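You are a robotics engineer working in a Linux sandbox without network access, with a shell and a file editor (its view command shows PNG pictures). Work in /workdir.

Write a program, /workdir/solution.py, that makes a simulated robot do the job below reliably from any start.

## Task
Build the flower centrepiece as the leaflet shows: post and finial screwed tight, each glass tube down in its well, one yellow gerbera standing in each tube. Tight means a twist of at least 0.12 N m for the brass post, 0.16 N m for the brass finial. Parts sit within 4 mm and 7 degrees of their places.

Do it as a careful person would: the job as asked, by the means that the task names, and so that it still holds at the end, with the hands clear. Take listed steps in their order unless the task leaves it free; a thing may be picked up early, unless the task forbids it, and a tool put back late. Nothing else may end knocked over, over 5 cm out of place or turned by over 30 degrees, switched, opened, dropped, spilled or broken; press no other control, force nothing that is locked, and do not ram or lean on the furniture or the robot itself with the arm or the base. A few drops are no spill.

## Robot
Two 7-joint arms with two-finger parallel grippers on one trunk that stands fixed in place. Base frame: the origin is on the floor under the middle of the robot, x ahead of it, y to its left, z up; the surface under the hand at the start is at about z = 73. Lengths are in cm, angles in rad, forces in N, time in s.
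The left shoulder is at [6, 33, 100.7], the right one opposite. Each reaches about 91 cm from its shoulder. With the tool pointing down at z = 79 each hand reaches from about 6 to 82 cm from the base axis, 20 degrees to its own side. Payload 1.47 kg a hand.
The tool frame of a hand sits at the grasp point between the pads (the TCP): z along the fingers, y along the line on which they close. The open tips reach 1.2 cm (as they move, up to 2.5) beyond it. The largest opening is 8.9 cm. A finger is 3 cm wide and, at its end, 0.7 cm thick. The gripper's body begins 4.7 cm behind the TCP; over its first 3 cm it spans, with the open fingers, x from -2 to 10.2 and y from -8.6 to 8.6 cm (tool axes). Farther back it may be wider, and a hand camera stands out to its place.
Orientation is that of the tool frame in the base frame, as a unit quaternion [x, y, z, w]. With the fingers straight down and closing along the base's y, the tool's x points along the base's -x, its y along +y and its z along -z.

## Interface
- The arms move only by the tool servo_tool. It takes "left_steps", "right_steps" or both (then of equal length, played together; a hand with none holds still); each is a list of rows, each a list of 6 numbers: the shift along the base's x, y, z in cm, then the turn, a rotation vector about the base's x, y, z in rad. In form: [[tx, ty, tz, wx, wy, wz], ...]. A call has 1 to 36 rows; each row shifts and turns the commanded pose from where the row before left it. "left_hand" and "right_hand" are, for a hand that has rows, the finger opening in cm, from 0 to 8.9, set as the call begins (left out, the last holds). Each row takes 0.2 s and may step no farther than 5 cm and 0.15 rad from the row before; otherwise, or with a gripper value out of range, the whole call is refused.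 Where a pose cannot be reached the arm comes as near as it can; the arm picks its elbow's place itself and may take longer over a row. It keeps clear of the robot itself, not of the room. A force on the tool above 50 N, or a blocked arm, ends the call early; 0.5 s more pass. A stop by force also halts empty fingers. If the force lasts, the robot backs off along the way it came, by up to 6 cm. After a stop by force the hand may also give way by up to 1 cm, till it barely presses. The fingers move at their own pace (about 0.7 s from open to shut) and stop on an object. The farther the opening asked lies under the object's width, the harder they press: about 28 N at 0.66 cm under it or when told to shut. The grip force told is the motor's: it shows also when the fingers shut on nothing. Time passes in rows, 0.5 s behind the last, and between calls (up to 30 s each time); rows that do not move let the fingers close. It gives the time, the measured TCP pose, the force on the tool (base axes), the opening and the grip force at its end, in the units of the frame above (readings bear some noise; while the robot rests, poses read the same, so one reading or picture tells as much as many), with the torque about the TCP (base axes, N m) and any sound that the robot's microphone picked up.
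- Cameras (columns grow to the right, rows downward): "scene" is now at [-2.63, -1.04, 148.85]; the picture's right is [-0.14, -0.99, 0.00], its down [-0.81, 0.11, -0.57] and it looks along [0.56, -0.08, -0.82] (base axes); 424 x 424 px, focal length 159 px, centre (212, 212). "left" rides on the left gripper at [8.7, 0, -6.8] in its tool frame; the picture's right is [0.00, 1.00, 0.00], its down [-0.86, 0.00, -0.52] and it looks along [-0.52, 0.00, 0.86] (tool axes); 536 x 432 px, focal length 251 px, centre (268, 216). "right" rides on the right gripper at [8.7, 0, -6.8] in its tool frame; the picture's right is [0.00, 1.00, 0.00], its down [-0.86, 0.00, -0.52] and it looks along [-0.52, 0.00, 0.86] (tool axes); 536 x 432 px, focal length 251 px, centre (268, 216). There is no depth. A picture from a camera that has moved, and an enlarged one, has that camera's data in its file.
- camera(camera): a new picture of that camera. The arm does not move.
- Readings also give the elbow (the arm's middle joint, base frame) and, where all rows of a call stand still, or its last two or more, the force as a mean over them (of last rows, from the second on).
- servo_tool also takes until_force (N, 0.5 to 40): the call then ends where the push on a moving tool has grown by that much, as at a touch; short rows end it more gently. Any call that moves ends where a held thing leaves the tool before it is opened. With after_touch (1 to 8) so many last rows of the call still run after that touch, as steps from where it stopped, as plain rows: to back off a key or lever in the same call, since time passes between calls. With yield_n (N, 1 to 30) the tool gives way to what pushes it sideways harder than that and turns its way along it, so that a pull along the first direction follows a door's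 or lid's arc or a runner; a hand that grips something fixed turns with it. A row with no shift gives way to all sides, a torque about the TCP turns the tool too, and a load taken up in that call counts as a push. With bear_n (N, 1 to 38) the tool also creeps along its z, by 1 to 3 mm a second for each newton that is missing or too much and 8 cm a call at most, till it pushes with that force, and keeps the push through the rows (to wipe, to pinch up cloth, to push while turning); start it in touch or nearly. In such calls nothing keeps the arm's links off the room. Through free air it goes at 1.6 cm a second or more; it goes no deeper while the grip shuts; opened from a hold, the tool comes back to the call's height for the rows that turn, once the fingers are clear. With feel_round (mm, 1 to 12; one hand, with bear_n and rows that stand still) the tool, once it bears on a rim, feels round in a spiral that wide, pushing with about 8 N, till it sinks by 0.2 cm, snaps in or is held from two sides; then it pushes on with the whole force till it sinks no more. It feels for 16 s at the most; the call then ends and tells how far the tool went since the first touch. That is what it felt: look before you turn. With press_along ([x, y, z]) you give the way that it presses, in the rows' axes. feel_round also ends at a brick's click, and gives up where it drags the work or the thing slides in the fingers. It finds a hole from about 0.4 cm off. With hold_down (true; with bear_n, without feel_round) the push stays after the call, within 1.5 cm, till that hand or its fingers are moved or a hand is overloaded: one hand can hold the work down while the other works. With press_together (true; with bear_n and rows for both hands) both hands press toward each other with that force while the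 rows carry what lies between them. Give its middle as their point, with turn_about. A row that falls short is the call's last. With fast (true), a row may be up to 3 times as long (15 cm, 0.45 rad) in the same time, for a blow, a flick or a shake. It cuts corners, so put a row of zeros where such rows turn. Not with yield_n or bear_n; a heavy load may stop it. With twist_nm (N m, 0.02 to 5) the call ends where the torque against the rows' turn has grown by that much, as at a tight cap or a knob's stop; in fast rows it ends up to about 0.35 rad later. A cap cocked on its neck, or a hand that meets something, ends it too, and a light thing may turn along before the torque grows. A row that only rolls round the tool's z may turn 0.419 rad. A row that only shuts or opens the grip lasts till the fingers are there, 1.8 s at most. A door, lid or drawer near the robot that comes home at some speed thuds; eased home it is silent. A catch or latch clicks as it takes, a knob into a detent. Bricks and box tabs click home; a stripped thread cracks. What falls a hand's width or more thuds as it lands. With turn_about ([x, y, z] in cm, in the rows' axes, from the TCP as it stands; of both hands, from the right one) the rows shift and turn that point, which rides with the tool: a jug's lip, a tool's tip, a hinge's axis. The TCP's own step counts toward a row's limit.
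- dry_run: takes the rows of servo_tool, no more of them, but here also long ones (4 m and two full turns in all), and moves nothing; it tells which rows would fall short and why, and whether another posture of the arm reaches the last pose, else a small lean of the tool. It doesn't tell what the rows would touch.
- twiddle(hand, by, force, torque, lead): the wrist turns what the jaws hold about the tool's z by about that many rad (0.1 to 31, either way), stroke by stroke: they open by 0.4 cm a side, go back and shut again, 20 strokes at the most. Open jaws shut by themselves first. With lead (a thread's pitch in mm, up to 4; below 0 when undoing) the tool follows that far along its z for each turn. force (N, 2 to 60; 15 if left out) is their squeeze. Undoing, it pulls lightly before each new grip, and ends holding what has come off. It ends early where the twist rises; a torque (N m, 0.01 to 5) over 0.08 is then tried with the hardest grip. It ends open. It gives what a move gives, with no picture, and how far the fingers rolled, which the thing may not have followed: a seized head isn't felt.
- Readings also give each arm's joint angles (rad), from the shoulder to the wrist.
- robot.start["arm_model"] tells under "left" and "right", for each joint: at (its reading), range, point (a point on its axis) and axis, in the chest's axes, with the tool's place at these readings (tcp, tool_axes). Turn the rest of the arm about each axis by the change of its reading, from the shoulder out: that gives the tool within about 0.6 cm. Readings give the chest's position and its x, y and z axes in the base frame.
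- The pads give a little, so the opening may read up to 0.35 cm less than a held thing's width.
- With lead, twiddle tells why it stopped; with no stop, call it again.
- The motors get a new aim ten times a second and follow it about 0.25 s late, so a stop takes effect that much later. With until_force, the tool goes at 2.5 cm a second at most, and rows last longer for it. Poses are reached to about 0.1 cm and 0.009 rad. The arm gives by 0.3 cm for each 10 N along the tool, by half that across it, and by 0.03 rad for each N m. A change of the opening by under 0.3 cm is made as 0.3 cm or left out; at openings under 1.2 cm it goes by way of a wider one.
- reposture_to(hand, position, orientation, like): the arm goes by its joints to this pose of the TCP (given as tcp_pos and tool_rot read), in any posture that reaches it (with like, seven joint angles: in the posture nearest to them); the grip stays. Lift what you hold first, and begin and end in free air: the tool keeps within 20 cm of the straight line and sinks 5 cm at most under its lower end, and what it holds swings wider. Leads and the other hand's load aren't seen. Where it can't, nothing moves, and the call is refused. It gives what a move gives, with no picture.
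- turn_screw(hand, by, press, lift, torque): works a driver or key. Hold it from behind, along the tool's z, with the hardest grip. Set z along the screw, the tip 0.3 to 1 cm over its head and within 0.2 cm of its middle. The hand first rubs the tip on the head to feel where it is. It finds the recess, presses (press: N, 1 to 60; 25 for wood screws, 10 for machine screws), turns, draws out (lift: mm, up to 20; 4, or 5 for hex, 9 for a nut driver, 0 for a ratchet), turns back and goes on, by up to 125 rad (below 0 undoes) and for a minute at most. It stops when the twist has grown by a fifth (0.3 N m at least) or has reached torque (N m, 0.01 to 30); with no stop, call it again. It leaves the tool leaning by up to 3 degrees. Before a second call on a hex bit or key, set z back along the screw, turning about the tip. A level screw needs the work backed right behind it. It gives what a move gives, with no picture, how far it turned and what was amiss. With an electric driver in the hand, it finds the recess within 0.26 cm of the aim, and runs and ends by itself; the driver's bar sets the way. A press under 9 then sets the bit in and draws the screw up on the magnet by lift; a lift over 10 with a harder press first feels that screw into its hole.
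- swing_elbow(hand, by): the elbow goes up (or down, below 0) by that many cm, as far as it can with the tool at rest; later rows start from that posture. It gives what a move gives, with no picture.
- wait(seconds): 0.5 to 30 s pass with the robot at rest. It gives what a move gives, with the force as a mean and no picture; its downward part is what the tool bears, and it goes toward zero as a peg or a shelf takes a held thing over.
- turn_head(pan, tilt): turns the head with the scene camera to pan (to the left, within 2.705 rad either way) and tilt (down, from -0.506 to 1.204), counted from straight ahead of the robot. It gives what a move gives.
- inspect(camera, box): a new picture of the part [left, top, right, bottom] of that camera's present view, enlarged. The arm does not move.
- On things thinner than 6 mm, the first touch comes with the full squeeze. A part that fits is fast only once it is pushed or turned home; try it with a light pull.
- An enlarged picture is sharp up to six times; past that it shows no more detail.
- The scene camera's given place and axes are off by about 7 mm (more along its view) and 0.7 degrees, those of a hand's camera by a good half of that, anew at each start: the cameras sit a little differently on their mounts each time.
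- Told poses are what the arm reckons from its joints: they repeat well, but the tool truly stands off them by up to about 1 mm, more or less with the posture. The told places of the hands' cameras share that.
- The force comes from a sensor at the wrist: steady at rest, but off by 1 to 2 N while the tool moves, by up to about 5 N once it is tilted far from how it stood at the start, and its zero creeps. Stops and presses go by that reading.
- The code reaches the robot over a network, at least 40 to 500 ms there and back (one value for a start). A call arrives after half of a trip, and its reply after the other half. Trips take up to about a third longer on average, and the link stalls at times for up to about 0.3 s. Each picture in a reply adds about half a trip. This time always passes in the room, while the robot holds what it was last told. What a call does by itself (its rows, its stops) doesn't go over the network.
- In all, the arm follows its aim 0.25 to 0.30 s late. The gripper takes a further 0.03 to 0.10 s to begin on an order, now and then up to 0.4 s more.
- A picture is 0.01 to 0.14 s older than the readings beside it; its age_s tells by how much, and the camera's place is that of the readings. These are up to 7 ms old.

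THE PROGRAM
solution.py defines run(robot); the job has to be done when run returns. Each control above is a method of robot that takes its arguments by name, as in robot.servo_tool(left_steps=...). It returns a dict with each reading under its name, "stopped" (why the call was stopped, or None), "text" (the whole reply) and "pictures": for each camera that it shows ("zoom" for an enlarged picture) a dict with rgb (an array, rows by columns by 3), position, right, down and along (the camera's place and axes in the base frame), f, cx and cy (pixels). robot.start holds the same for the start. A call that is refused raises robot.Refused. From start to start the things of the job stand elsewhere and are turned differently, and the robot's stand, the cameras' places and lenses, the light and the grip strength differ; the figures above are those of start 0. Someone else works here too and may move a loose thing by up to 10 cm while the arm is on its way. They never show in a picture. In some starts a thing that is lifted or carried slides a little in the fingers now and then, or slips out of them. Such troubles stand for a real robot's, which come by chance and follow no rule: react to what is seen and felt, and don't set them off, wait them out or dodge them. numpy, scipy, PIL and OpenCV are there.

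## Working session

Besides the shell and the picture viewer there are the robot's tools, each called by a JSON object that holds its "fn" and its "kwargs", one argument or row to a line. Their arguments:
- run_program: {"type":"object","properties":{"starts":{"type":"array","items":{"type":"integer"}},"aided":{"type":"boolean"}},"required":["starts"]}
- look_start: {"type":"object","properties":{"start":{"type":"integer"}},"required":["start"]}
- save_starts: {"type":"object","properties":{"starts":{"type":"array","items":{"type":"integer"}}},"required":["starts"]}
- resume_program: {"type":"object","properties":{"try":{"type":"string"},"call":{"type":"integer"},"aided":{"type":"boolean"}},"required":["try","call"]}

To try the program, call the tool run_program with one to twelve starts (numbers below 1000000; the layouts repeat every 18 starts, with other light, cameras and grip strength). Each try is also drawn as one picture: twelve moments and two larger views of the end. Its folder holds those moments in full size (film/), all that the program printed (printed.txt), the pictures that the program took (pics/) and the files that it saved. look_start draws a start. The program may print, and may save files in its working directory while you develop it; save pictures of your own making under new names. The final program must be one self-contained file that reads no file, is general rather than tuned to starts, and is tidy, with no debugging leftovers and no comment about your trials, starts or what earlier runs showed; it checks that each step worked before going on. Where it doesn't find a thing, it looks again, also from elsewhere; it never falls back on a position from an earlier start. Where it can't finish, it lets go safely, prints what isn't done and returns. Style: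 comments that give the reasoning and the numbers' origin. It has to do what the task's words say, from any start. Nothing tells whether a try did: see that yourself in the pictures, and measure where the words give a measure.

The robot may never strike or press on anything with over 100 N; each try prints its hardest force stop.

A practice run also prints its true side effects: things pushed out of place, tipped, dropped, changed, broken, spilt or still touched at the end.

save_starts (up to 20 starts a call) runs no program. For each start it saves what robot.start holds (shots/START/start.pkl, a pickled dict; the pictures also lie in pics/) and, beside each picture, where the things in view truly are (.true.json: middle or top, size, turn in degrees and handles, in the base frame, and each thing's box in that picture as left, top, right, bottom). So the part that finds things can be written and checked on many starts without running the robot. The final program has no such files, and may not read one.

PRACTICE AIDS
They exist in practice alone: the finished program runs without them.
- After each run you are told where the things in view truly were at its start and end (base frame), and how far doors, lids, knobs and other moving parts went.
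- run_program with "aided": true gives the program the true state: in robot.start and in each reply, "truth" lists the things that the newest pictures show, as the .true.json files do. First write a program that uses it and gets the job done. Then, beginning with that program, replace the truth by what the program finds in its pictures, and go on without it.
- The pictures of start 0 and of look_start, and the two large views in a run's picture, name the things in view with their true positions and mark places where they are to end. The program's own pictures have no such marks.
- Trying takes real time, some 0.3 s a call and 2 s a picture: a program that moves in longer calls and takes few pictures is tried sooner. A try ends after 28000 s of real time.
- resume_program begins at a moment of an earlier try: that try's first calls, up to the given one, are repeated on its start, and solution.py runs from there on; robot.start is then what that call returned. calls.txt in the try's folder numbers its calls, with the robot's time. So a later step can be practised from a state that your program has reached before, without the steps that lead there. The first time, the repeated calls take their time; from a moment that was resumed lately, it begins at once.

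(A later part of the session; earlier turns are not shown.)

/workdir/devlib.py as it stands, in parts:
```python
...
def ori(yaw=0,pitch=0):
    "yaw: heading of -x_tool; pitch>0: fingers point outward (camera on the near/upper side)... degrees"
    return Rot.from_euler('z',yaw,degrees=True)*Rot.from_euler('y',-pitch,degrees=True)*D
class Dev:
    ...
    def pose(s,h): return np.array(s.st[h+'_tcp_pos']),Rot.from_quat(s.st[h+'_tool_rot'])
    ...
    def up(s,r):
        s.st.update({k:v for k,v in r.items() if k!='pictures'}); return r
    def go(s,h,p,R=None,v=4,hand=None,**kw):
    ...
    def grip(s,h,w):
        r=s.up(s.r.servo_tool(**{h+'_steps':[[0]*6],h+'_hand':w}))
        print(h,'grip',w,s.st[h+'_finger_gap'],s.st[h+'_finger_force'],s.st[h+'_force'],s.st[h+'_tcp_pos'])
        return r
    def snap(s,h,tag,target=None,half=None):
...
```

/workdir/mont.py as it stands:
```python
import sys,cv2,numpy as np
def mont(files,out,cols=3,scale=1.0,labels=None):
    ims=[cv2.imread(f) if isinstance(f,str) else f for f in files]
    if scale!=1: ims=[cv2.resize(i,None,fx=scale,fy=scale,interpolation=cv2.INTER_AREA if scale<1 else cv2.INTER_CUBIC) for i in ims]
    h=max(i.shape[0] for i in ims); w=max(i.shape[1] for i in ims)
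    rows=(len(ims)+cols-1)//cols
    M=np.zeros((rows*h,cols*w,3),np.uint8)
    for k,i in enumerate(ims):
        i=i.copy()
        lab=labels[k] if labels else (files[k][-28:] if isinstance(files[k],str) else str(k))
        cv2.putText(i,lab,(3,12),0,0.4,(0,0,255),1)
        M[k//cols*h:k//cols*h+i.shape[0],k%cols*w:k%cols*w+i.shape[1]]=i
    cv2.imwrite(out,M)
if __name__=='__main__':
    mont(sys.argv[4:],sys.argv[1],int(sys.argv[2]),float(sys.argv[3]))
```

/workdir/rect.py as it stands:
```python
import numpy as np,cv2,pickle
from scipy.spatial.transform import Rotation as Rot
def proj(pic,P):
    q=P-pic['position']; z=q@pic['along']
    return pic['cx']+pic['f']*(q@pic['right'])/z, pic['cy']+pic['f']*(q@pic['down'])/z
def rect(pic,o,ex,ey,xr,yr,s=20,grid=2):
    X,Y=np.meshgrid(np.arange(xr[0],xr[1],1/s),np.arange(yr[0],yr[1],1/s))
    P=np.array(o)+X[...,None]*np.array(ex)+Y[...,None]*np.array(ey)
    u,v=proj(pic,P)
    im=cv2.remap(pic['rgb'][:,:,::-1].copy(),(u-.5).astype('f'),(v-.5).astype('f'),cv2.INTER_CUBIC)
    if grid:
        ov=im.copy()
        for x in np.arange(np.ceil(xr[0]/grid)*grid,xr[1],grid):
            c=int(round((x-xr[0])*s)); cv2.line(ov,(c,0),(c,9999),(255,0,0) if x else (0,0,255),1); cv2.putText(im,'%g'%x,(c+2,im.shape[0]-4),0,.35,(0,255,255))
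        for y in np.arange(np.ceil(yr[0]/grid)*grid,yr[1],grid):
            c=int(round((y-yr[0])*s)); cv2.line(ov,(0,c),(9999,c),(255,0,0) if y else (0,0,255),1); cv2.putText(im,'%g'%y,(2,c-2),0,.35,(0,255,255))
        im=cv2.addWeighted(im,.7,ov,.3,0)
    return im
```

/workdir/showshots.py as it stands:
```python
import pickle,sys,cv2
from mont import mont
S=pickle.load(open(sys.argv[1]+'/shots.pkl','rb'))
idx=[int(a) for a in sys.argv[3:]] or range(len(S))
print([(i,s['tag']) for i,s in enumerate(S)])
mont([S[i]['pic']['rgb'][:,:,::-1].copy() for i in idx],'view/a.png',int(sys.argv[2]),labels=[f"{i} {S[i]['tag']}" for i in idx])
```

```bash
cd /workdir; head -32 runs/005_start0/printed.txt | cut -c1-330 | sed "s/\['stopped.*//; s/ F \[.*0\.[01] t/ t/"
```

```text
left go [ 35  35 105] err [0.11 0.09 0.04] q [0.234, -0.674, -0.218, 2.374, -0.133, 1.431, -3.061] t 2.3 
DRY every row is in reach 
right go [ 45 -25 100] err [0.09 0.06 0.03] q [0.995, -0.356, -0.702, 2.215, -0.243, 1.211, -1.155] t 5.9 
   pred [ 1.01 -0.36 -0.72  2.21 -0.25  1.22 -1.16] 3.1 fkerr [-0.    0.02 -0.03]
DRY every row is in reach 
right go [ 45 -25 100] err [-0.03 -0.01  0.04] q [0.744, -0.297, -0.487, 2.213, -0.148, 1.194, 0.325] t 9.5 
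   pred [ 0.75 -0.3  -0.49  2.21 -0.15  1.2   0.33] 3.1 fkerr [0.02 0.   0.06]
DRY every row is in reach 
right go [ 60  -5 100] err [-0.06 -0.01 -0.06] q [0.78, 0.513, -0.431, 1.297, 0.215, 1.377, 0.358] t 12.1 
   pred [ 0.78  0.51 -0.42  1.3   0.2   1.37  0.36] 1.9000000000000001 fkerr [-0.01  0.01 -0.07]
DRY every row is in reach 
right go [ 33 -50  95] err [0.07 0.   0.05] q [0.272, -0.688, -0.726, 2.539, -0.469, 1.196, 0.904] t 16.1 
   pred [ 0.31 -0.71 -0.75  2.54 -0.49  1.21  0.93] 3.3000000000000003 fkerr [ 0.03 -0.03  0.03]
DRY every row is in reach 
right go [33 -5 95] err [-0.14 -0.08  0.  ] q [0.623, -0.244, 0.169, 2.344, 0.047, 1.045, 2.154] t 20.0 
   pred [ 0.64 -0.25  0.15  2.35  0.04  1.04  2.16] 2.9000000000000004 fkerr [-0.04 -0.04 -0.06]
DRY every row is in reach 
right go [ 70 -45  95] err [ 0.03 -0.09 -0.05] q [0.003, 0.693, -0.307, 1.133, 0.199, 1.344, -0.279] t 23.8 
   pred [-0.01  0.69 -0.3   1.13  0.19  1.34 -0.28] 3.3000000000000003 fkerr [ 0.01  0.   -0.02]
DRY right hand would fall short: row 2, 3, 4 (row 2: the arm is stretched; short by 2.8 cm and 0.0 rad; no clear posture reaches the last pose from here) 
right go [ 85 -45  95] err [10.39  0.    0.09] q [-0.126, 1.101, -0.223, 0.401, 0.197, 1.648, -0.208] t 25.6 
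   pred [-0.24  1.5  -0.36 -0.26  0.4   1.93 -0.21] 1.3 fkerr [0.02 0.04 0.03]
DRY every row is in reach 
right go [ 50 -25 100] err [-0.01  0.01  0.03] q [-0.574, -0.553, 0.716, 2.906, -0.316, -0.4, 0.625] t 28.9 
   pred [ 0.13 -0.43 -0.03  2.6  -2.24  0.12  2.28] 2.3 fkerr [-0.01  0.04 -0.01]
DRY every row is in reach 
right go [ 50 -25 100] err [-0.07  0.06 -0.15] q [-0.714, -0.148, 0.848, 2.047, 0.112, 1.19, 1.66] t 32.9 
   pred [-0.71 -0.15  0.84  2.05  0.12  1.19  1.66] 3.5 fkerr [ 0.03 -0.02 -0.01]
DRY every row is in reach 
right go [ 50 -25 100] err [-0.05 -0.01  0.06] q [-1.491, -0.82, 1.269, 1.993, 0.773, 1.485, 3.065] t 37.1 
   pred [-0.93 -0.2   1.04  2.05  0.18  1.2   3.52] 3.5 fkerr [ 0.03  0.   -0.04]
time: 41.4
```

```bash
cd /workdir; cat > meas.py <<'E'
import numpy as np,cv2,pickle
from scipy.spatial.transform import Rotation as Rot
from scipy.optimize import least_squares
from scipy.ndimage import map_coordinates
np.set_printoptions(precision=3,suppress=True,linewidth=200)
def cam(pic,c):
    M=np.array([pic['right'],pic['down'],pic['along']]); return pic['position']+c[:3]@M, Rot.from_rotvec(c[3:]).as_matrix()@M
def proj(pic,c,P):
    C,M=cam(pic,c); q=(P-C)@M.T; return q[...,:2]/q[...,2:]*pic['f']+[pic['cx']-.5,pic['cy']-.5]
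def circ(c,r,t): return np.array(c)+r*np.c_[np.cos(t),np.sin(t),0*t]
def edges(pic,p,n,w):
    im=cv2.GaussianBlur(pic['rgb'].astype('f'),(0,0),.8); s=np.arange(-w,w+.1,.25)
    Q=p[:,None]+s[None,:,None]*n[:,None]
    v=np.stack([map_coordinates(im[...,k],[Q[...,1],Q[...,0]],order=1,mode='constant',cval=np.nan) for k in range(3)],-1)
    g=np.linalg.norm(v[:,4:]-v[:,:-4],axis=-1); ok=np.isfinite(g).all(1); g=np.nan_to_num(g); k=g.argmax(1)
    return p+s[2:-2][k][:,None]*n, ok&(g.max(1)>4)&(k>0)&(k<g.shape[1]-1)
def fit(pics,model,x0,ws,sig,show=None):
    x=np.array(x0,float)
    for w in ws:
        obs=[]
        for pic in pics:
            c,P,Pn=model(x,pic,None); p=proj(pic,c,P); t=proj(pic,c,Pn)-p; t/=np.linalg.norm(t,axis=1)[:,None]; n=t[:,::-1]*[1,-1]
            e,ok=edges(pic,p,n,w); obs.append((e,n,ok))
        def res(x):
            o=[]
            for pic,(e,n,ok) in zip(pics,obs):
                c,P,_=model(x,pic,None); o.append(((proj(pic,c,P)-e)*n).sum(1)[ok])
            return np.r_[np.concatenate(o),(x-x0)/sig]
        r=least_squares(res,x,loss='cauchy',f_scale=max(.7,w/4),x_scale=sig); x=r.x
    print(x,'med',np.median(abs(r.fun)))
    if show:
        from mont import mont
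        ims=[]
        for pic in pics:
            im=pic['rgb'][:,:,::-1].copy(); c,P,_=model(x,pic,None)
            for u,v in proj(pic,c,P):
                if 0<=u<535 and 0<=v<431: im[int(round(v)),int(round(u))]=(0,0,255)
            ims.append(im)
        mont(ims,show,3)
    return x
E
python3 - <<'E'
from meas import *
S=pickle.load(open('runs/004_start0/shots.pkl','rb'))
T=np.linspace(0,2*np.pi,120,endpoint=False);t=T[::3]
def foot(x,pic,_):
    c=x[:6];ctr=x[6:9];a,rp,ri=x[9:12]
    P=[circ(ctr,8.5,T)];N=[circ(ctr,8.5,T+.01)]
    if wells:
      for k in range(5):
        w=circ(ctr,rp,np.array([a+k*2*np.pi/5]))[0]
        P.append(circ(w,ri,t));N.append(circ(w,ri,t+.01))
    return c,np.vstack(P),np.vstack(N)
pics=[S[i]['pic'] for i in range(7)]
wells=False
x0=np.r_[np.zeros(6),49.5,-6.4,74.8,np.radians(6),6,1.45]
sig=np.r_[[1]*3,[.02]*3,1,1,1,.1,.3,.3]
x=fit(pics,foot,x0,[20,12,6,3,2],sig)
wells=True
x=fit(pics,foot,x,[5,3,2,1.5],sig,'view/a.png')
np.save('c0.npy',x)
from rect import rect
from mont import mont
def corr(pic,c):
    C,M=cam(pic,c); return dict(pic,position=C,right=M[0],down=M[1],along=M[2])
c=x[:6]
ims=[rect(corr(S[1]['pic'],c),[x[6],x[7],x[8]],[np.cos(x[9]),np.sin(x[9]),0],[-np.sin(x[9]),np.cos(x[9]),0],(-1,9),(-4,4),55,.5)]
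ims.append(rect(corr(S[8]['pic'],c),[x[6],x[7],73],[-.5,.86,0],[0,0,1],(-3,3),(-1,5),80,.5))
a=np.radians(-151+72)
ims.append(rect(corr(S[9]['pic'],c),[61.9,-39.1,73.9],[np.cos(a),np.sin(a),0],[-np.sin(a),np.cos(a),0],(-2,9),(-4,4),50,.5))
ims.append(rect(corr(S[16]['pic'],c),[32.7,-39.3,73],[1,0,0],[0,0,1],(-2.5,2.5),(-1,4),90,.5))
ims.append(rect(corr(S[14]['pic'],c),[41.1,-38.1,74.1],[np.cos(np.radians(-136)),np.sin(np.radians(-136)),0],[-np.sin(np.radians(-136)),np.cos(np.radians(-136)),0],(-5,5),(-3,3),55,.5))
ims.append(rect(corr(S[13]['pic'],c),[61.9,-39.1,73],[0,1,0],[0,0,1],(-3,3),(-2,4),80,.5))
mont(ims,'view/a.png',3)
E
```

```text
[ 0.31  -0.812  0.514 -0.004  0.004 -0.    49.417 -6.397 74.672  0.105  6.     1.45 ] med 0.3283988829935024
[ 0.135 -0.877  0.567 -0.002 -0.003  0.011 49.446 -6.421 74.595  0.111  5.971  1.364] med 0.2718215458652592
```

View /workdir/view/a.png

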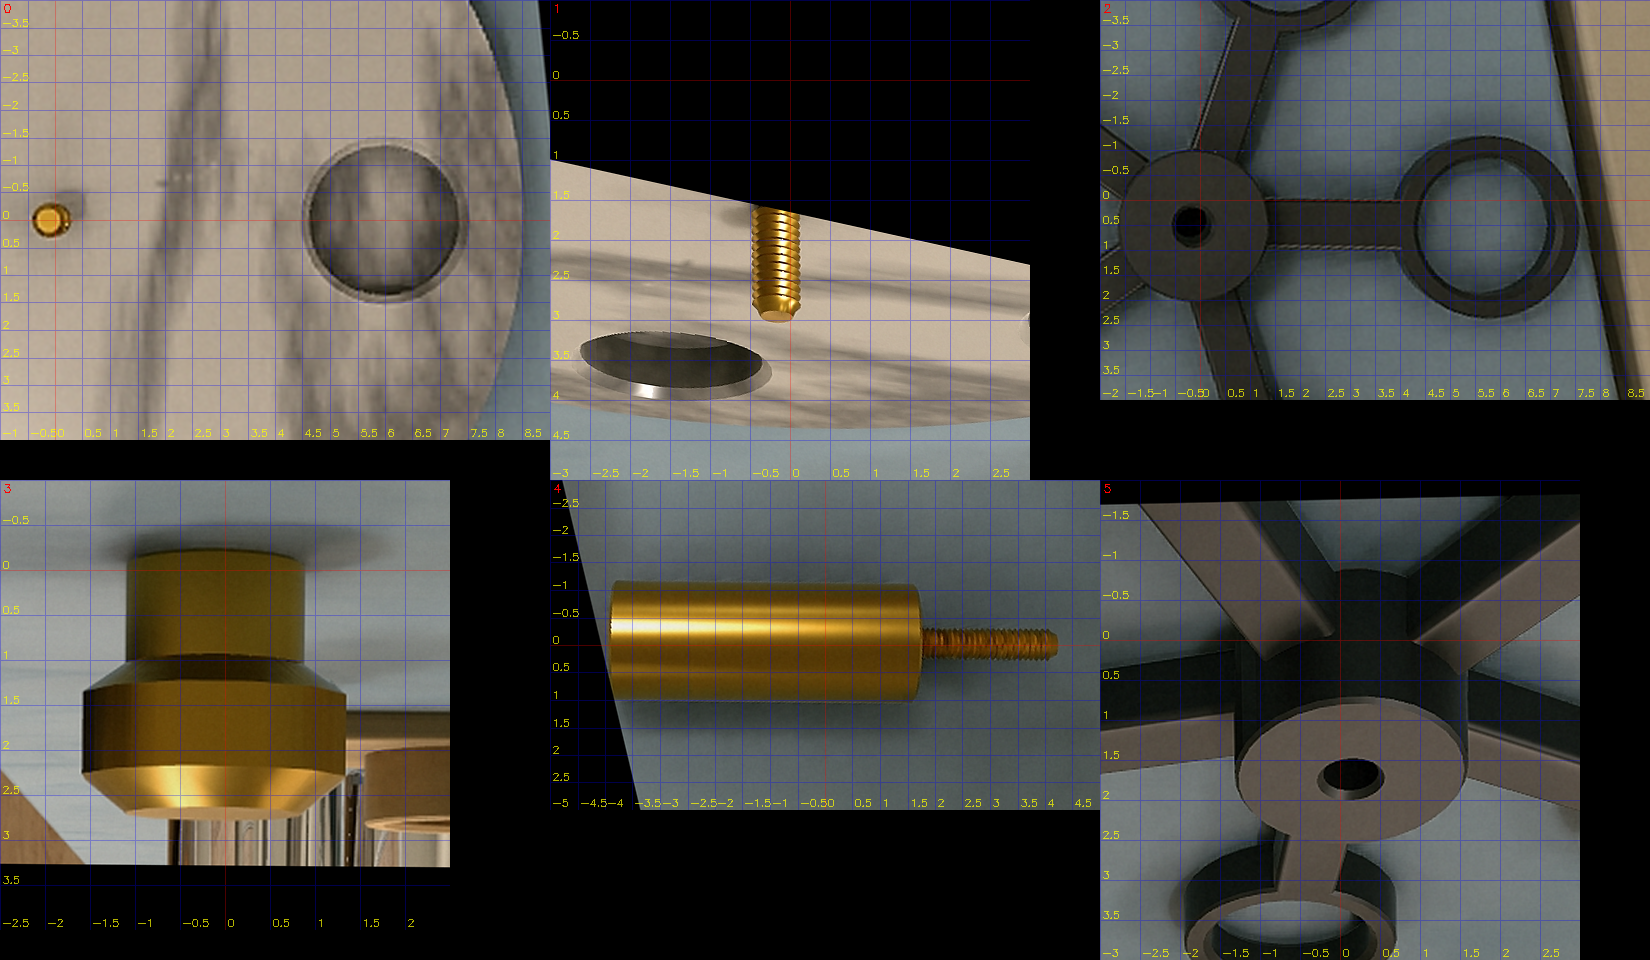

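```bash
cd /workdir; cat >> devlib.py <<'E'
    def truth(s,*names):
        r=s.r.wait(seconds=.5); s.up(r)
        for t in r.get('truth',[]):
            if any(n in t['name'] for n in names): print('   T',t['name'],t['centre'],t['yaw'],t['tilt'],t['foot_top_z'])
    def say(s,r,h='right'):
        s.up(r); keys=[k for k in r if not k.startswith(('left_','right_','chest','head','pictures','truth','text','left j','right j'))]
        print('   >',{k:r[k] for k in keys},r[h+'_tcp_pos'],r[h+'_force'],r[h+'_torque'],r[h+'_finger_gap'],r[h+'_finger_force'],r[h+'_joint angles'][6]); return r
def U(a): return np.array([np.cos(np.radians(a)),np.sin(np.radians(a)),0])
Z=np.array([0,0,1.])
E
cat > solution.py <<'E'
import sys; sys.path.insert(0,'/workdir')
from devlib import *
np.set_printoptions(precision=2,suppress=True,linewidth=200)
def run(robot):
    d=Dev(robot); h='right'
    F=np.array([49.45,-6.42,74.6])
    d.go('left',[45,22,100],ori(-60,20))
    d.go(h,[42,-35,100],ori(-136,0),hand=4.5)
    a=U(-136); base=np.array([41.1,-38.1,74.1])-4.05*a
    R=ori(-136,-45); zt=R.apply([0,0,1])
    tcp=base+4.0*a; tcp[2]=73.2+(2.5+1.6)*.707; tcp-=a*(-1)*0; tcp+=a*1.2
    loc=R.inv().apply(base-tcp); print('base in tool',loc)
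    d.go(h,tcp-6*zt,R); d.snap(h,'pre'); d.go(h,tcp,R,v=1.5)
    d.grip(h,0); d.snap(h,'held')
    d.go(h,tcp+[0,0,15],R); d.truth('post')
    d.go(h,[48,-22,98],ori(-180,0))
    R=ori(90,45); spot=F+6*U(6-108)
    d.go(h,spot+[0,0,12]-R.apply(loc),R); d.snap(h,'held2'); d.snap('left','l',spot+[0,0,10],12); d.truth('post')
    d.go(h,spot+[0,0,1]-R.apply(loc),R)
    d.say(d.go(h,spot+[0,0,-.5]-R.apply(loc),R,v=.2,until_force=3)); d.snap('left','l',spot+[0,0,4],7)
    d.grip(h,4.5); p=d.pose(h)[0]
    d.go(h,p-6*R.apply([0,0,1]),R); d.snap(h,'stood'); d.truth('post')
    R=ori(150)
    d.go(h,spot+[0,0,14],R); d.snap(h,'over'); d.go(h,spot+[0,0,5.5],R); d.grip(h,0)
    d.go(h,spot+[0,0,9],R); d.go(h,F+[0,0,9],R); d.go(h,F+[0,0,5.5+1.5+.3],R); d.snap(h,'overstud');d.snap('left','l',F+[0,0,3],5)
    d.say(robot.servo_tool(right_steps=[[0]*6]*3,bear_n=8,feel_round=3))
    d.snap('left','l',F+[0,0,3],5); d.truth('post')
    for i in range(4):
        r=d.say(robot.twiddle(hand=h,by=31,force=20,torque=0.16,lead=1.0)); print(r['text'][:300]); d.snap('left','l',F+[0,0,3],5); d.truth('post','foot')
E
```

```text
(no output)
```

{"fn": "run_program", "kwargs": {
  "starts": [0],
  "aided": true
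}}

```text
start 0: the program ran to its end; ended at 196 s after 45 calls; force stops 0; side effects: none; picture: runs/006_start0/film.png
truly, at the start (base frame, cm): marble foot middle [49.5, -6.4, 74.5], turned 6.0 degrees; five-ring tube holder middle [61.9, -39.1, 73.8], turned -151.0 degrees; glass flower tube middle [42.0, -30.4, 78.0], turned -15.0 degrees; glass flower tube middle [36.4, -14.8, 78.0], turned -39.0 degrees; glass flower tube middle [33.1, -2.3, 78.0], turned 4.0 degrees; glass flower tube middle [33.2, -28.6, 78.0], turned -178.0 degrees; glass flower tube middle [62.5, -8.7, 78.0], turned 22.0 degrees; yellow silk gerbera middle [42.8, 19.8, 75.9], turned -86.0 degrees; yellow silk gerbera middle [49.4, 24.5, 75.9], turned 94.0 degrees; yellow silk gerbera middle [53.6, 17.5, 75.9], turned -86.0 degrees; yellow silk gerbera middle [60.1, 22.3, 75.9], turned 94.0 degrees; yellow silk gerbera middle [64.3, 15.3, 75.9], turned -86.0 degrees; brass post middle [41.1, -38.1, 74.1], turned -136.0 degrees; brass finial middle [32.7, -39.3, 74.4], turned 166.0 degrees; wooden flower rest middle [54.2, 20.5, 74.6], turned -102.0 degrees; wooden tube stand middle [49.0, -22.8, 73.8], turned -90.0 degrees
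truly, at the end (base frame, cm): marble foot middle [49.1, -7.0, 74.5], turned 5.0 degrees; five-ring tube holder middle [61.9, -39.1, 73.8], turned -151.0 degrees; glass flower tube middle [42.0, -30.4, 78.0], turned -15.0 degrees; glass flower tube middle [36.4, -14.8, 78.0], turned -39.0 degrees; glass flower tube middle [33.1, -2.3, 78.0], turned 4.0 degrees; glass flower tube middle [33.2, -28.6, 78.0], turned -178.0 degrees; glass flower tube middle [62.5, -8.7, 78.0], turned 22.0 degrees; yellow silk gerbera middle [42.8, 19.8, 75.9], turned -86.0 degrees; yellow silk gerbera middle [49.4, 24.5, 75.9], turned 94.0 degrees; yellow silk gerbera middle [53.6, 17.5, 75.9], turned -86.0 degrees; yellow silk gerbera middle [60.1, 22.3, 75.9], turned 94.0 degrees; yellow silk gerbera middle [64.3, 15.3, 75.9], turned -86.0 degrees; brass post middle [49.1, -7.0, 78.9], turned -88.0 degrees; brass finial middle [32.7, -39.3, 74.4], turned 166.0 degrees; wooden tube stand middle [49.0, -22.8, 73.8], turned -90.0 degrees; wooden flower rest middle [54.2, 20.5, 74.6], turned -102.0 degrees
[0.2, 0.4, 6.9] [-0.09, 0.08, -0.03] 2.17 28.0 0.972
   T brass post [49.1, -6.9, 79.3] -90.0 0 [75.2, 83.3]
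   > {'stopped': None, 'time': 123.3, 'fingers rolled': 17.977, 'strokes': 7} [49.05, -7.03, 80.17] [0.0, -0.1, 0.3] [0.02, 0.01, 0.0] 3.29 0.0 3.061
time: 123.3
left_tcp_pos: [45.07, 21.98, 99.98]
left_tool_rot: [0.492, 0.853, -0.088, 0.151]
left_force: [-1.0, 0.1, 0.5]
left_mean force: [-0.76, -0.14, 0.49]
left_torque: [0.02, -0.11, 0.05]
left_finger_gap: 8.87
left_finger_force: 0.1
left_joint angles: [-1.265, 1.592, 2.169, 2.314, -1.183, 1.663
   T marble foot [49.1, -7.0, 74.5] 6.0 0 [73.0, 76.1]
   T brass post [49.1, -7.0, 79.0] -40.0 0 [74.9, 83.0]
   > {'stopped': 'the twist at the wrist rose to the torque asked for', 'time': 168.2, 'fingers rolled': 6.737, 'strokes': 5} [49.1, -7.07, 80.08] [0.0, 0.0, 0.2] [0.01, 0.0, -0.01] 3.29 0.1 0.115
time: 168.2
left_tcp_pos: [45.07, 21.98, 99.98]
left_tool_rot: [0.492, 0.853, -0.088, 0.151]
left_force: [-0.8, 0.0, 0.9]
left_mean force: [-0.76, -0.1, 0.88]
left_torque: [0.04, -0.08, 0.04]
left_finger_gap: 8.87
left_finger_force: 0.1
left_joint angles: [-1.267, 1.592, 2.168, 2.314, -1.183, 1.663,
   T marble foot [49.1, -7.0, 74.5] 5.0 0 [73.0, 76.1]
   T brass post [49.1, -7.0, 78.9] -81.0 0 [74.8, 82.9]
   > {'stopped': 'the twist at the wrist rose to the torque asked for', 'time': 181.4, 'fingers rolled': 0.017, 'strokes': 2} [49.1, -7.06, 80.09] [0.0, -0.2, 0.4] [0.02, 0.01, 0.0] 3.29 0.1 0.185
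time: 181.4
left_tcp_pos: [45.07, 21.98, 99.98]
left_tool_rot: [0.492, 0.853, -0.088, 0.151]
left_force: [-0.8, -0.1, 0.9]
left_mean force: [-0.84, -0.13, 0.91]
left_torque: [0.05, -0.07, 0.04]
left_finger_gap: 8.87
left_finger_force: 0.1
left_joint angles: [-1.267, 1.592, 2.168, 2.314, -1.183, 1.66
   T marble foot [49.1, -7.0, 74.5] 5.0 0 [73.0, 76.1]
   T brass post [49.1, -7.0, 78.9] -86.0 0 [74.8, 82.9]
   > {'stopped': 'the twist at the wrist rose to the torque asked for', 'time': 194.3, 'fingers rolled': 0.017, 'strokes': 2} [49.09, -7.06, 80.08] [0.1, -0.1, 0.3] [0.02, 0.02, -0.01] 3.29 0.1 0.22
time: 194.3
left_tcp_pos: [45.07, 21.98, 99.98]
left_tool_rot: [0.492, 0.853, -0.088, 0.151]
left_force: [-0.8, -0.3, 0.8]
left_mean force: [-0.81, -0.23, 0.9]
left_torque: [0.08, -0.09, 0.05]
left_finger_gap: 8.87
left_finger_force: 0.0
left_joint angles: [-1.267, 1.592, 2.168, 2.314, -1.183, 1.663
   T marble foot [49.1, -7.0, 74.5] 5.0 0 [73.0, 76.1]
   T brass post [49.1, -7.0, 78.9] -88.0 0 [74.8, 82.9]
```

```bash
cd /workdir; grep -v "^left_\|^time" runs/006_start0/printed.txt | cut -c1-260 | head -40;  python3 showshots.py runs/006_start0 4 0 1 2 3 4 5 7 8 9 10 11 12 >/dev/null; python3 -c "
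import cv2;i=cv2.imread('view/a.png');cv2.imwrite('view/a.png',cv2.resize(i,None,fx=.7,fy=.7,interpolation=cv2.INTER_AREA))"
```

```text
left go [ 45  22 100] err [ 0.01 -0.03  0.02] q [-1.271, 1.602, 2.171, 2.323, -1.19, 1.662, -3.06] F [-0.7, -0.4, 0.2] gap 8.87 0.1 t 3.8 
right go [ 42 -35 100] err [ 0.05 -0.03 -0.03] q [0.639, -0.482, -0.59, 2.321, -0.274, 1.244, -0.574] F [0.2, 0.1, 0.2] gap 4.52 0.0 t 8.4 
base in tool [2.26 0.   5.09]
right go [ 37.22 -41.85  80.34] err [ 0.02 -0.05  0.03] q [0.686, -0.897, -1.728, 2.901, -0.389, 0.309, -1.408] F [0.6, -0.7, 0.5] gap 4.52 0.0 t 10.6 
right go [ 40.27 -38.9   76.1 ] err [0.06 0.01 0.04] q [1.114, -0.866, -2.004, 2.868, -0.37, 0.002, -1.396] F [0.6, -0.6, 0.3] gap 4.52 0.0 t 12.5 
right grip 0 2.2 28.2 [0.1, -0.6, 0.4] [40.18, -38.88, 76.08]
right go [ 40.27 -38.9   91.1 ] err [ 0.05 -0.07 -0.07] q [0.543, -0.998, -1.225, 2.868, -0.318, 0.527, -1.068] F [0.3, -0.6, -0.7] gap 2.2 28.0 t 15.8 
   T brass post [41.1, -38.0, 89.2] -51.0 90 [88.1, 90.3]
right go [ 48 -22  98] err [-0.05  0.    0.04] q [0.613, -0.131, -0.339, 2.14, -0.054, 1.127, 0.293] F [0.3, 0.2, -0.9] gap 2.2 27.8 t 19.6 
right go [ 48.2  -14.29  91.8 ] err [ 0.02  0.08 -0.02] q [0.503, 0.014, -0.394, 2.314, 0.993, 0.998, 1.04] F [0.5, 0.2, -0.8] gap 2.2 27.9 t 23.2 
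   T brass post [48.2, -12.4, 90.6] -91.0 0 [86.6, 94.7]
right go [ 48.2  -14.29  80.8 ] err [-0.01 -0.04  0.02] q [0.532, 0.298, -0.41, 2.318, 1.281, 0.948, 0.705] F [0.9, 0.2, -0.7] gap 2.2 28.3 t 26.5 
right go [ 48.2  -14.29  79.3 ] err [ 0.04 -0.04 -0.78] q [0.527, 0.323, -0.403, 2.309, 1.288, 0.953, 0.688] F [0.2, -0.1, 0.5] gap 2.2 28.8 t 28.6 stopped in row 6 (right hand): the force on the tool changed by as much as was asked; the commanded pose now lie
   > {'stopped': "stopped in row 6 (right hand): the force on the tool changed by as much as was asked; the commanded pose now lies on the row's line, as far along as the tool got", 'time': 28.6, 'stopped in row 6 (right hand)': "the force on the tool changed 
right grip 4.5 4.52 0.0 [0.5, 0.2, 0.3] [48.16, -14.25, 80.08]
right go [ 48.16 -18.49  84.32] err [ 0.02 -0.05  0.03] q [0.478, 0.199, -0.473, 2.33, 1.121, 1.023, 0.777] F [0.4, 0.1, 0.4] gap 4.52 0.0 t 31.3 
   T brass post [48.2, -12.2, 78.8] -91.0 0 [74.8, 82.9]
right go [ 48.2  -12.29  88.6 ] err [-0.03 -0.01 -0.01] q [0.789, 0.106, -0.34, 2.169, 0.047, 0.871, 0.946] F [0.0, -0.2, -0.1] gap 4.52 0.1 t 35.7 
right go [ 48.2  -12.29  80.1 ] err [0.06 0.01 0.07] q [0.757, 0.278, -0.302, 2.238, 0.136, 0.644, 0.883] F [0.2, 0.0, 0.2] gap 4.52 0.1 t 37.6 
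right grip 0 2.2 28.2 [0.3, 0.6, 0.3] [48.13, -12.29, 80.06]
right go [ 48.2  -12.29  83.6 ] err [0.01 0.02 0.01] q [0.764, 0.202, -0.314, 2.211, 0.091, 0.745, 0.906] F [0.1, 0.1, -1.2] gap 2.2 28.1 t 40.0 
right go [49.45 -6.42 83.6 ] err [-0.11 -0.02  0.01] q [0.848, 0.318, -0.312, 2.056, 0.131, 0.785, 0.986] F [0.1, 0.0, -1.2] gap 2.2 28.0 t 41.2 
right go [49.45 -6.42 81.9 ] err [ 0.08  0.04 -0.04] q [0.834, 0.346, -0.298, 2.07, 0.152, 0.749, 0.96] F [0.1, 0.5, -0.9] gap 2.2 27.4 t 42.1 
   > {'stopped': None, 'time': 61.2, 'the right tool went since the first touch': [-0.39, -0.59, -0.06]} [49.08, -6.98, 80.39] [0.2, 0.4, 6.9] [-0.09, 0.08, -0.03] 2.17 28.0 0.972
   T brass post [49.1, -6.9, 79.3] -90.0 0 [75.2, 83.3]
   > {'stopped': None, 'time': 123.3, 'fingers rolled': 17.977, 'strokes': 7} [49.05, -7.03, 80.17] [0.0, -0.1, 0.3] [0.02, 0.01, 0.0] 3.29 0.0 3.061
   T marble foot [49.1, -7.0, 74.5] 6.0 0 [73.0, 76.1]
   T brass post [49.1, -7.0, 79.0] -40.0 0 [74.9, 83.0]
   > {'stopped': 'the twist at the wrist rose to the torque asked for', 'time': 168.2, 'fingers rolled': 6.737, 'strokes': 5} [49.1, -7.07, 80.08] [0.0, 0.0, 0.2] [0.01, 0.0, -0.01] 3.29 0.1 0.115
   T marble foot [49.1, -7.0, 74.5] 5.0 0 [73.0, 76.1]
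   T brass post [49.1, -7.0, 78.9] -81.0 0 [74.8, 82.9]
   > {'stopped': 'the twist at the wrist rose to the torque asked for', 'time': 181.4, 'fingers rolled': 0.017, 'strokes': 2} [49.1, -7.06, 80.09] [0.0, -0.2, 0.4] [0.02, 0.01, 0.0] 3.29 0.1 0.185
   T marble foot [49.1, -7.0, 74.5] 5.0 0 [73.0, 76.1]
   T brass post [49.1, -7.0, 78.9] -86.0 0 [74.8, 82.9]
   > {'stopped': 'the twist at the wrist rose to the torque asked for', 'time': 194.3, 'fingers rolled': 0.017, 'strokes': 2} [49.09, -7.06, 80.08] [0.1, -0.1, 0.3] [0.02, 0.02, -0.01] 3.29 0.1 0.22
   T marble foot [49.1, -7.0, 74.5] 5.0 0 [73.0, 76.1]
   T brass post [49.1, -7.0, 78.9] -88.0 0 [74.8, 82.9]
```

View /workdir/view/a.png

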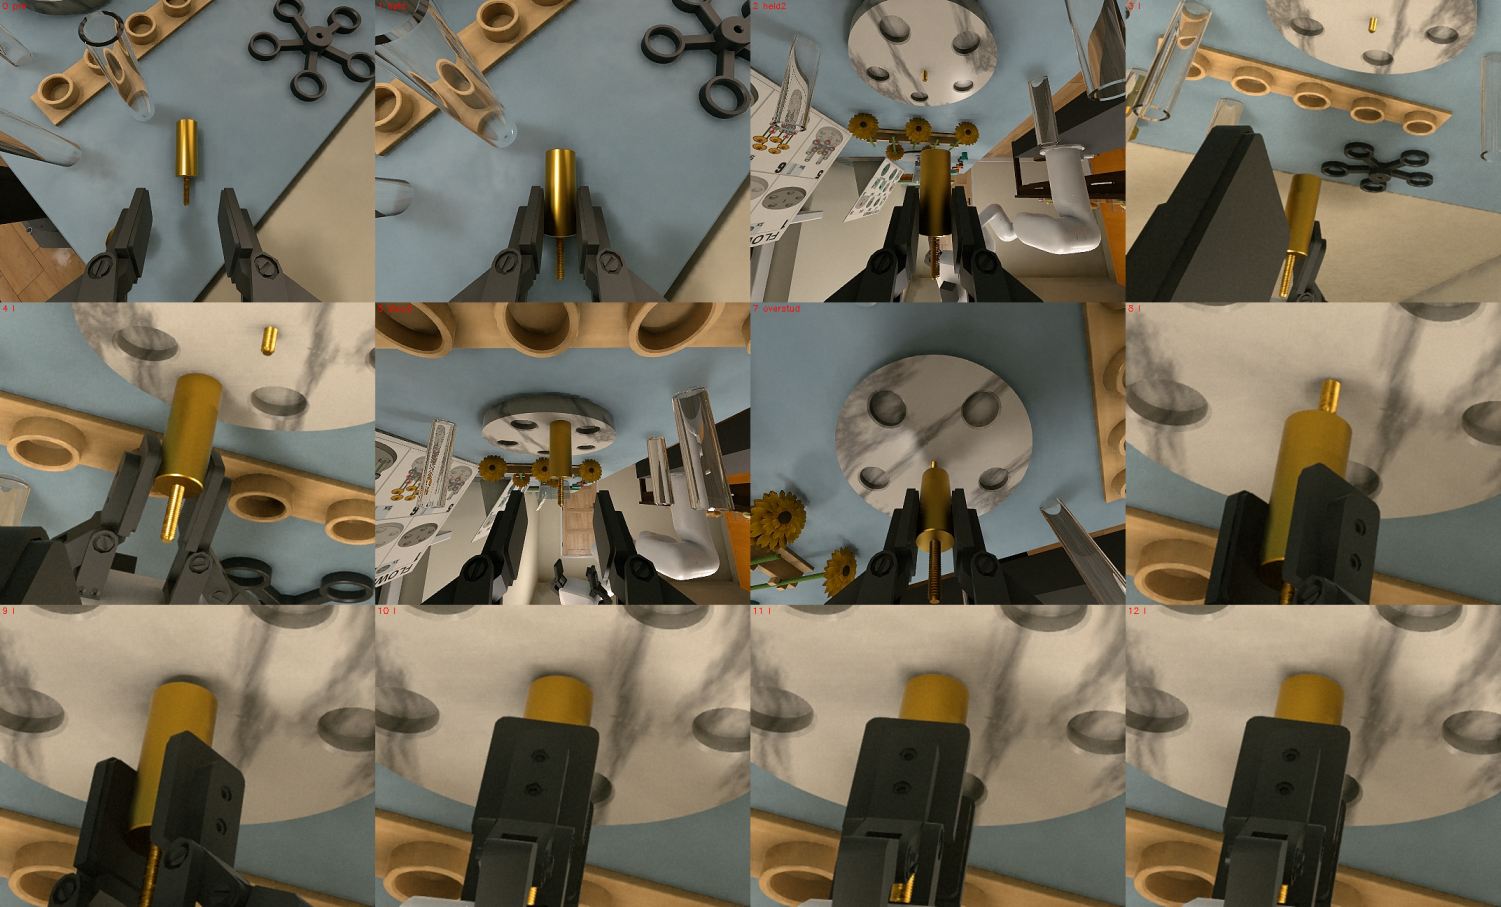

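```bash
cd /workdir; cat > solution.py <<'E'
import sys; sys.path.insert(0,'/workdir')
from devlib import *
np.set_printoptions(precision=2,suppress=True,linewidth=200)
def run(robot):
    d=Dev(robot); h='right'
    F=np.array([49.1,-7.03,74.8]); FA=5.3
    def fine(p,R):
        for i in range(3):
            d.go(h,p,R)
            if np.abs(d.pose(h)[0]-p).max()<.03: break
    d.go(h,d.pose(h)[0]+[0,0,14])
    d.go(h,[57,-30,95],ori(180),hand=3.0)
    d.go(h,[57,-30,76.2],ori(180)); d.say(d.go(h,[57,-30,74.8],v=.1,until_force=2)); d.go(h,[57,-30,90],hand=0)
    H=np.array([62.4,-38.82,73.]); HA=-151
    R=ori(HA+288+18)
    d.go(h,H+[0,0,10],R,hand=4.6); d.snap(h,'overhub'); fine(H+[0,0,1.0+2.5],R); d.grip(h,0); d.snap(h,'hub',H+Z,3)
    d.go(h,H+[0,0,20],R); d.truth('holder')
    R=ori(FA+144+18)
    d.go(h,F+[0,0,18],R); z=82.9+3.5
    fine([F[0],F[1],z+.3],R); d.snap(h,'over'); d.snap('left','l',F+[0,0,7],9); d.truth('holder','post')
    d.say(d.go(h,[F[0],F[1],z-3.2],R,v=.25,until_force=4)); d.truth('holder')
    d.grip(h,4.6); d.go(h,F+[0,0,18],R); d.snap(h,'on'); d.truth('holder')
    N=np.array([32.7,-39.3,73]); R=ori(90)
    d.go(h,N+[0,0,20],R); fine(N+[0,0,1.2+2.5],R); d.grip(h,0); d.snap(h,'fin'); d.go(h,N+[0,0,20],R)
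    R=ori(180); d.go(h,F+[0,0,18],R); z=82.9+3.7
    fine([F[0],F[1],z+.3],R); d.snap(h,'over'); d.snap('left','l',F+[0,0,7],5); d.truth('finial')
    d.say(d.go(h,[F[0],F[1],z-1.2],R,v=.15,until_force=4)); d.truth('holder','finial'); d.snap('left','l',F+[0,0,7],5)
    for i in range(4):
        r=d.say(robot.twiddle(hand=h,by=31,force=20,torque=0.20,lead=1.0)); d.truth('post','foot','holder','finial')
        if r['stopped']: break
    d.snap('left','l',F+[0,0,7],9)
    d.go(h,d.pose(h)[0]+[0,0,10]); d.snap(h,'done')
E
```

```text
(no output)
```

{"fn": "resume_program", "kwargs": {
  "try": "runs/006_start0",
  "call": 45,
  "aided": true
}}

```text
start 0: the program ran to its end; ended at 427 s after 52 calls; force stops 0; side effects: none; picture: runs/007_start0/film.png
truly, at the start (base frame, cm): marble foot middle [49.5, -6.4, 74.5], turned 6.0 degrees; five-ring tube holder middle [61.9, -39.1, 73.8], turned -151.0 degrees; glass flower tube middle [42.0, -30.4, 78.0], turned -15.0 degrees; glass flower tube middle [36.4, -14.8, 78.0], turned -39.0 degrees; glass flower tube middle [33.1, -2.3, 78.0], turned 4.0 degrees; glass flower tube middle [33.2, -28.6, 78.0], turned -178.0 degrees; glass flower tube middle [62.5, -8.7, 78.0], turned 22.0 degrees; yellow silk gerbera middle [42.8, 19.8, 75.9], turned -86.0 degrees; yellow silk gerbera middle [49.4, 24.5, 75.9], turned 94.0 degrees; yellow silk gerbera middle [53.6, 17.5, 75.9], turned -86.0 degrees; yellow silk gerbera middle [60.1, 22.3, 75.9], turned 94.0 degrees; yellow silk gerbera middle [64.3, 15.3, 75.9], turned -86.0 degrees; brass post middle [41.1, -38.1, 74.1], turned -136.0 degrees; brass finial middle [32.7, -39.3, 74.4], turned 166.0 degrees; wooden flower rest middle [54.2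, 20.5, 74.6], turned -102.0 degrees; wooden tube stand middle [49.0, -22.8, 73.8], turned -90.0 degrees
truly, at the end (base frame, cm): marble foot middle [49.1, -7.0, 74.5], turned 5.0 degrees; five-ring tube holder middle [48.7, -7.4, 81.1], turned -139.0 degrees; glass flower tube middle [42.0, -30.4, 78.0], turned -15.0 degrees; glass flower tube middle [36.4, -14.8, 78.0], turned -39.0 degrees; glass flower tube middle [33.1, -2.3, 78.0], turned 4.0 degrees; glass flower tube middle [33.2, -28.6, 78.0], turned -178.0 degrees; glass flower tube middle [62.5, -8.7, 78.0], turned 22.0 degrees; yellow silk gerbera middle [42.8, 19.8, 75.9], turned -86.0 degrees; yellow silk gerbera middle [49.4, 24.5, 75.9], turned 94.0 degrees; yellow silk gerbera middle [53.6, 17.5, 75.9], turned -86.0 degrees; yellow silk gerbera middle [60.1, 22.3, 75.9], turned 94.0 degrees; yellow silk gerbera middle [64.3, 15.3, 75.9], turned -86.0 degrees; brass post middle [49.1, -7.0, 78.9], turned -89.0 degrees; brass finial middle [49.1, -7.0, 83.3], turned -134.0 degrees; wooden tube stand middle [49.0, -22.8, 73.8], turned -90.0 degrees; wooden flower rest middle [54.2, 20.5, 74.6], turned -102.0 degrees
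, 0.859, 0.515] F [0.0, 0.0, -0.9] gap 2.89 27.9 t 247.8 
right go [49.1  -7.03 86.9 ] err [-0.03  0.05 -0.02] q [0.677, 0.225, -0.143, 2.061, 0.049, 0.852, 0.504] F [-0.1, 0.0, -0.8] gap 2.89 28.6 t 248.7 
   T brass finial [49.1, -7.0, 84.6] -104.0 1 [83.2, 86.0]
right go [49.1  -7.03 85.4 ] err [-0.07  0.   -0.83] q [0.675, 0.243, -0.141, 2.058, 0.049, 0.845, 0.504] F [-0.1, 0.0, 0.1] gap 2.89 27.9 t 252.8 stopped in row 7 (right hand): the force on the tool changed by as much as was asked; the commanded pose now lies on the row's line, as far along as the tool got
   > {'stopped': "stopped in row 7 (right hand): the force on the tool changed by as much as was asked; the commanded pose now lies on the row's line, as far along as the tool got", 'time': 252.8, 'stopped in row 7 (right hand)': "the force on the tool changed by as much as was asked; the commanded pose now lies on the row's line, as far along as the tool got"} [49.17, -7.03, 86.23] [-0.1, 0.0, 0.1] [0.0, 0.02, 0.0] 2.89 27.9 0.504
   T five-ring tube holder [48.7, -7.4, 81.1] -138.0 0 [80.3, 81.9]
   T brass finial [49.1, -7.0, 83.9] -104.0 0 [82.5, 85.3]
   > {'stopped': None, 'time': 316.9, 'fingers rolled': 17.977, 'strokes': 7} [49.09, -7.08, 86.05] [-0.1, -0.1, 0.2] [0.02, 0.01, -0.01] 4.41 0.0 2.779
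   T marble foot [49.1, -7.0, 74.5] 5.0 0 [73.0, 76.1]
   T five-ring tube holder [48.7, -7.4, 81.1] -138.0 0 [80.3, 81.9]
   T brass post [49.1, -7.0, 78.9] -88.0 0 [74.8, 82.9]
   T brass finial [49.1, -7.0, 83.6] -54.0 0 [82.2, 85.0]
   > {'stopped': None, 'time': 379.0, 'fingers rolled': 15.708, 'strokes': 6} [49.09, -7.11, 85.92] [0.3, 0.0, 0.0] [0.0, 0.05, -0.02] 4.45 0.0 2.798
   T marble foot [49.1, -7.0, 74.5] 5.0 0 [73.0, 76.1]
   T five-ring tube holder [48.7, -7.4, 81.1] -138.0 0 [80.3, 81.9]
   T brass post [49.1, -7.0, 78.9] -88.0 0 [74.8, 82.9]
   T brass finial [49.1, -7.0, 83.4] 125.0 0 [82.0, 84.8]
   > {'stopped': 'the twist at the wrist rose to the torque asked for', 'time': 423.1, 'fingers rolled': 4.032, 'strokes': 5} [49.13, -7.12, 85.94] [0.1, -0.2, -0.1] [0.03, 0.02, -0.01] 4.35 0.0 -1.054
   T marble foot [49.1, -7.0, 74.5] 5.0 0 [73.0, 76.1]
   T five-ring tube holder [48.7, -7.4, 81.1] -139.0 0 [80.3, 81.9]
   T brass post [49.1, -7.0, 78.9] -89.0 0 [74.8, 82.9]
   T brass finial [49.1, -7.0, 83.3] -134.0 0 [81.9, 84.7]
right go [49.13 -7.12 95.94] err [-0.01 -0.03 -0.04] q [0.161, 0.124, 0.4, 1.925, -0.054, 1.1, -1.107] F [0.1, -0.1, -0.2] gap 4.35 0.1 t 426.1
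```

```bash
cd /workdir; grep -v "^left_\|^time" runs/007_start0/printed.txt | sed 's/q \[[^]]*\]//; s/stopped in row \([0-9]*\) [^}]*/STOP\1/' | cut -c1-200 | head -34;  python3 showshots.py runs/007_start0 4 0 1 2 3 4 5 6 7 8 9 10 >/dev/null; python3 -c "
import cv2;i=cv2.imread('view/a.png');cv2.imwrite('view/a.png',cv2.resize(i,None,fx=.7,fy=.7,interpolation=cv2.INTER_AREA))"
```

```text
right go [49.09 -7.06 94.09] err [ 0.06  0.02 -0.02]  F [0.1, 0.0, 0.0] gap 3.29 0.0 t 197.5 
right go [ 57 -30  95] err [-0.1  -0.11  0.02]  F [0.4, 0.3, 0.2] gap 3.0 0.0 t 199.7 
right go [ 57.  -30.   76.2] err [-0.02  0.1  -0.07]  F [0.1, -0.1, 0.1] gap 3.0 0.0 t 201.5 
right go [ 57.  -30.   74.8] err [ 0.02 -0.05 -0.66]  F [0.1, -0.2, 0.6] gap 3.0 0.1 t 204.2 STOP10
   > {'stopped': "STOP10} [56.98, -29.95, 75.46] [0.1, -0.2, 0.6] [0.04, 0.04, -0.01] 3.0 0.1 -0.079
right go [ 57 -30  90] err [-0.01  0.02  0.  ]  F [0.1, -0.3, 0.1] gap 0.0 22.6 t 205.7 
right go [ 62.4  -38.82  83.  ] err [-0.01  0.03  0.  ]  F [0.0, -0.1, 0.1] gap 4.6 0.1 t 207.5 
right go [ 62.4  -38.82  76.5 ] err [-0.04  0.   -0.03]  F [0.1, 0.0, 0.1] gap 4.6 0.0 t 209.2 
right go [ 62.4  -38.82  76.5 ] err [-0.01 -0.01 -0.01]  F [0.2, -0.2, 0.2] gap 4.6 0.1 t 210.2 
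right grip 0 3.0 27.9 [0.4, -0.1, 0.2] [62.41, -38.81, 76.51]
right go [ 62.4  -38.82  93.  ] err [ 0.05 -0.05  0.06]  F [0.3, 0.0, -1.5] gap 3.0 27.6 t 213.7 
   T five-ring tube holder [61.9, -39.0, 90.3] -151.0 1 [89.4, 91.2]
right go [49.1  -7.03 92.8 ] err [-0.04 -0.01  0.01]  F [0.1, -0.1, -0.7] gap 3.0 28.4 t 217.5 
right go [49.1  -7.03 86.7 ] err [-0.06  0.06 -0.02]  F [0.2, -0.1, -0.8] gap 3.0 27.5 t 218.7 
right go [49.1  -7.03 86.7 ] err [ 0.08 -0.08  0.05]  F [0.1, -0.1, -0.9] gap 3.0 27.9 t 219.7 
right go [49.1  -7.03 86.7 ] err [-0.04  0.06 -0.08]  F [0.0, 0.0, -0.9] gap 3.0 27.4 t 220.7 
   T five-ring tube holder [48.7, -7.4, 84.0] -138.0 0 [83.2, 84.9]
   T brass post [49.1, -7.0, 78.9] -88.0 0 [74.8, 82.9]
right go [49.1  -7.03 83.2 ] err [-0.05  0.   -0.63]  F [0.0, -0.3, 0.3] gap 3.0 28.1 t 226.1 STOP14
   > {'stopped': "STOP14} [49.15, -7.03, 83.83] [0.0, -0.3, 0.3] [0.0, 0.05, -0.01] 3.0 28.1 0.717
   T five-ring tube holder [48.8, -7.4, 81.1] -138.0 0 [80.3, 82.0]
right grip 4.6 4.6 0.1 [0.1, -0.1, 0.2] [49.15, -7.03, 83.83]
right go [49.1  -7.03 92.8 ] err [0.09 0.1  0.03]  F [0.1, -0.2, -0.2] gap 4.6 0.1 t 229.9 
   T five-ring tube holder [48.8, -7.4, 81.1] -138.0 0 [80.3, 81.9]
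right go [ 32.7 -39.3  93. ] err [ 0.07 -0.05  0.04]  F [0.1, 0.0, 0.2] gap 4.6 0.0 t 234.7 
right go [ 32.7 -39.3  76.7] err [ 0.03  0.01 -0.02]  F [-0.1, -0.2, 0.1] gap 4.64 0.0 t 236.5 
right go [ 32.7 -39.3  76.7] err [-0.07  0.02 -0.05]  F [0.1, -0.2, 0.3] gap 4.6 0.1 t 237.5 
right go [ 32.7 -39.3  76.7] err [ 0.03  0.05 -0.04]  F [0.2, 0.0, 0.2] gap 4.64 0.1 t 238.5 
right grip 0 2.89 28.1 [0.3, -0.1, 0.1] [32.68, -39.35, 76.74]
right go [ 32.7 -39.3  93. ] err [ 0.08 -0.09  0.11]  F [0.0, 0.0, -0.9] gap 2.89 27.9 t 242.2 
right go [49.1  -7.03 92.8 ] err [-0.07 -0.07 -0.01]  F [0.1, 0.1, -0.7] gap 2.89 28.5 t 245.6 
right go [49.1  -7.03 86.9 ] err [-0.07  0.02  0.02]  F [0.1, 0.0, -0.9] gap 2.89 28.1 t 246.8 
right go [49.1  -7.03 86.9 ] err [ 0.09  0.01 -0.02]  F [0.0, 0.0, -0.9] gap 2.89 27.9 t 247.8 
right go [49.1  -7.03 86.9 ] err [-0.03  0.05 -0.02]  F [-0.1, 0.0, -0.8] gap 2.89 28.6 t 248.7 
```

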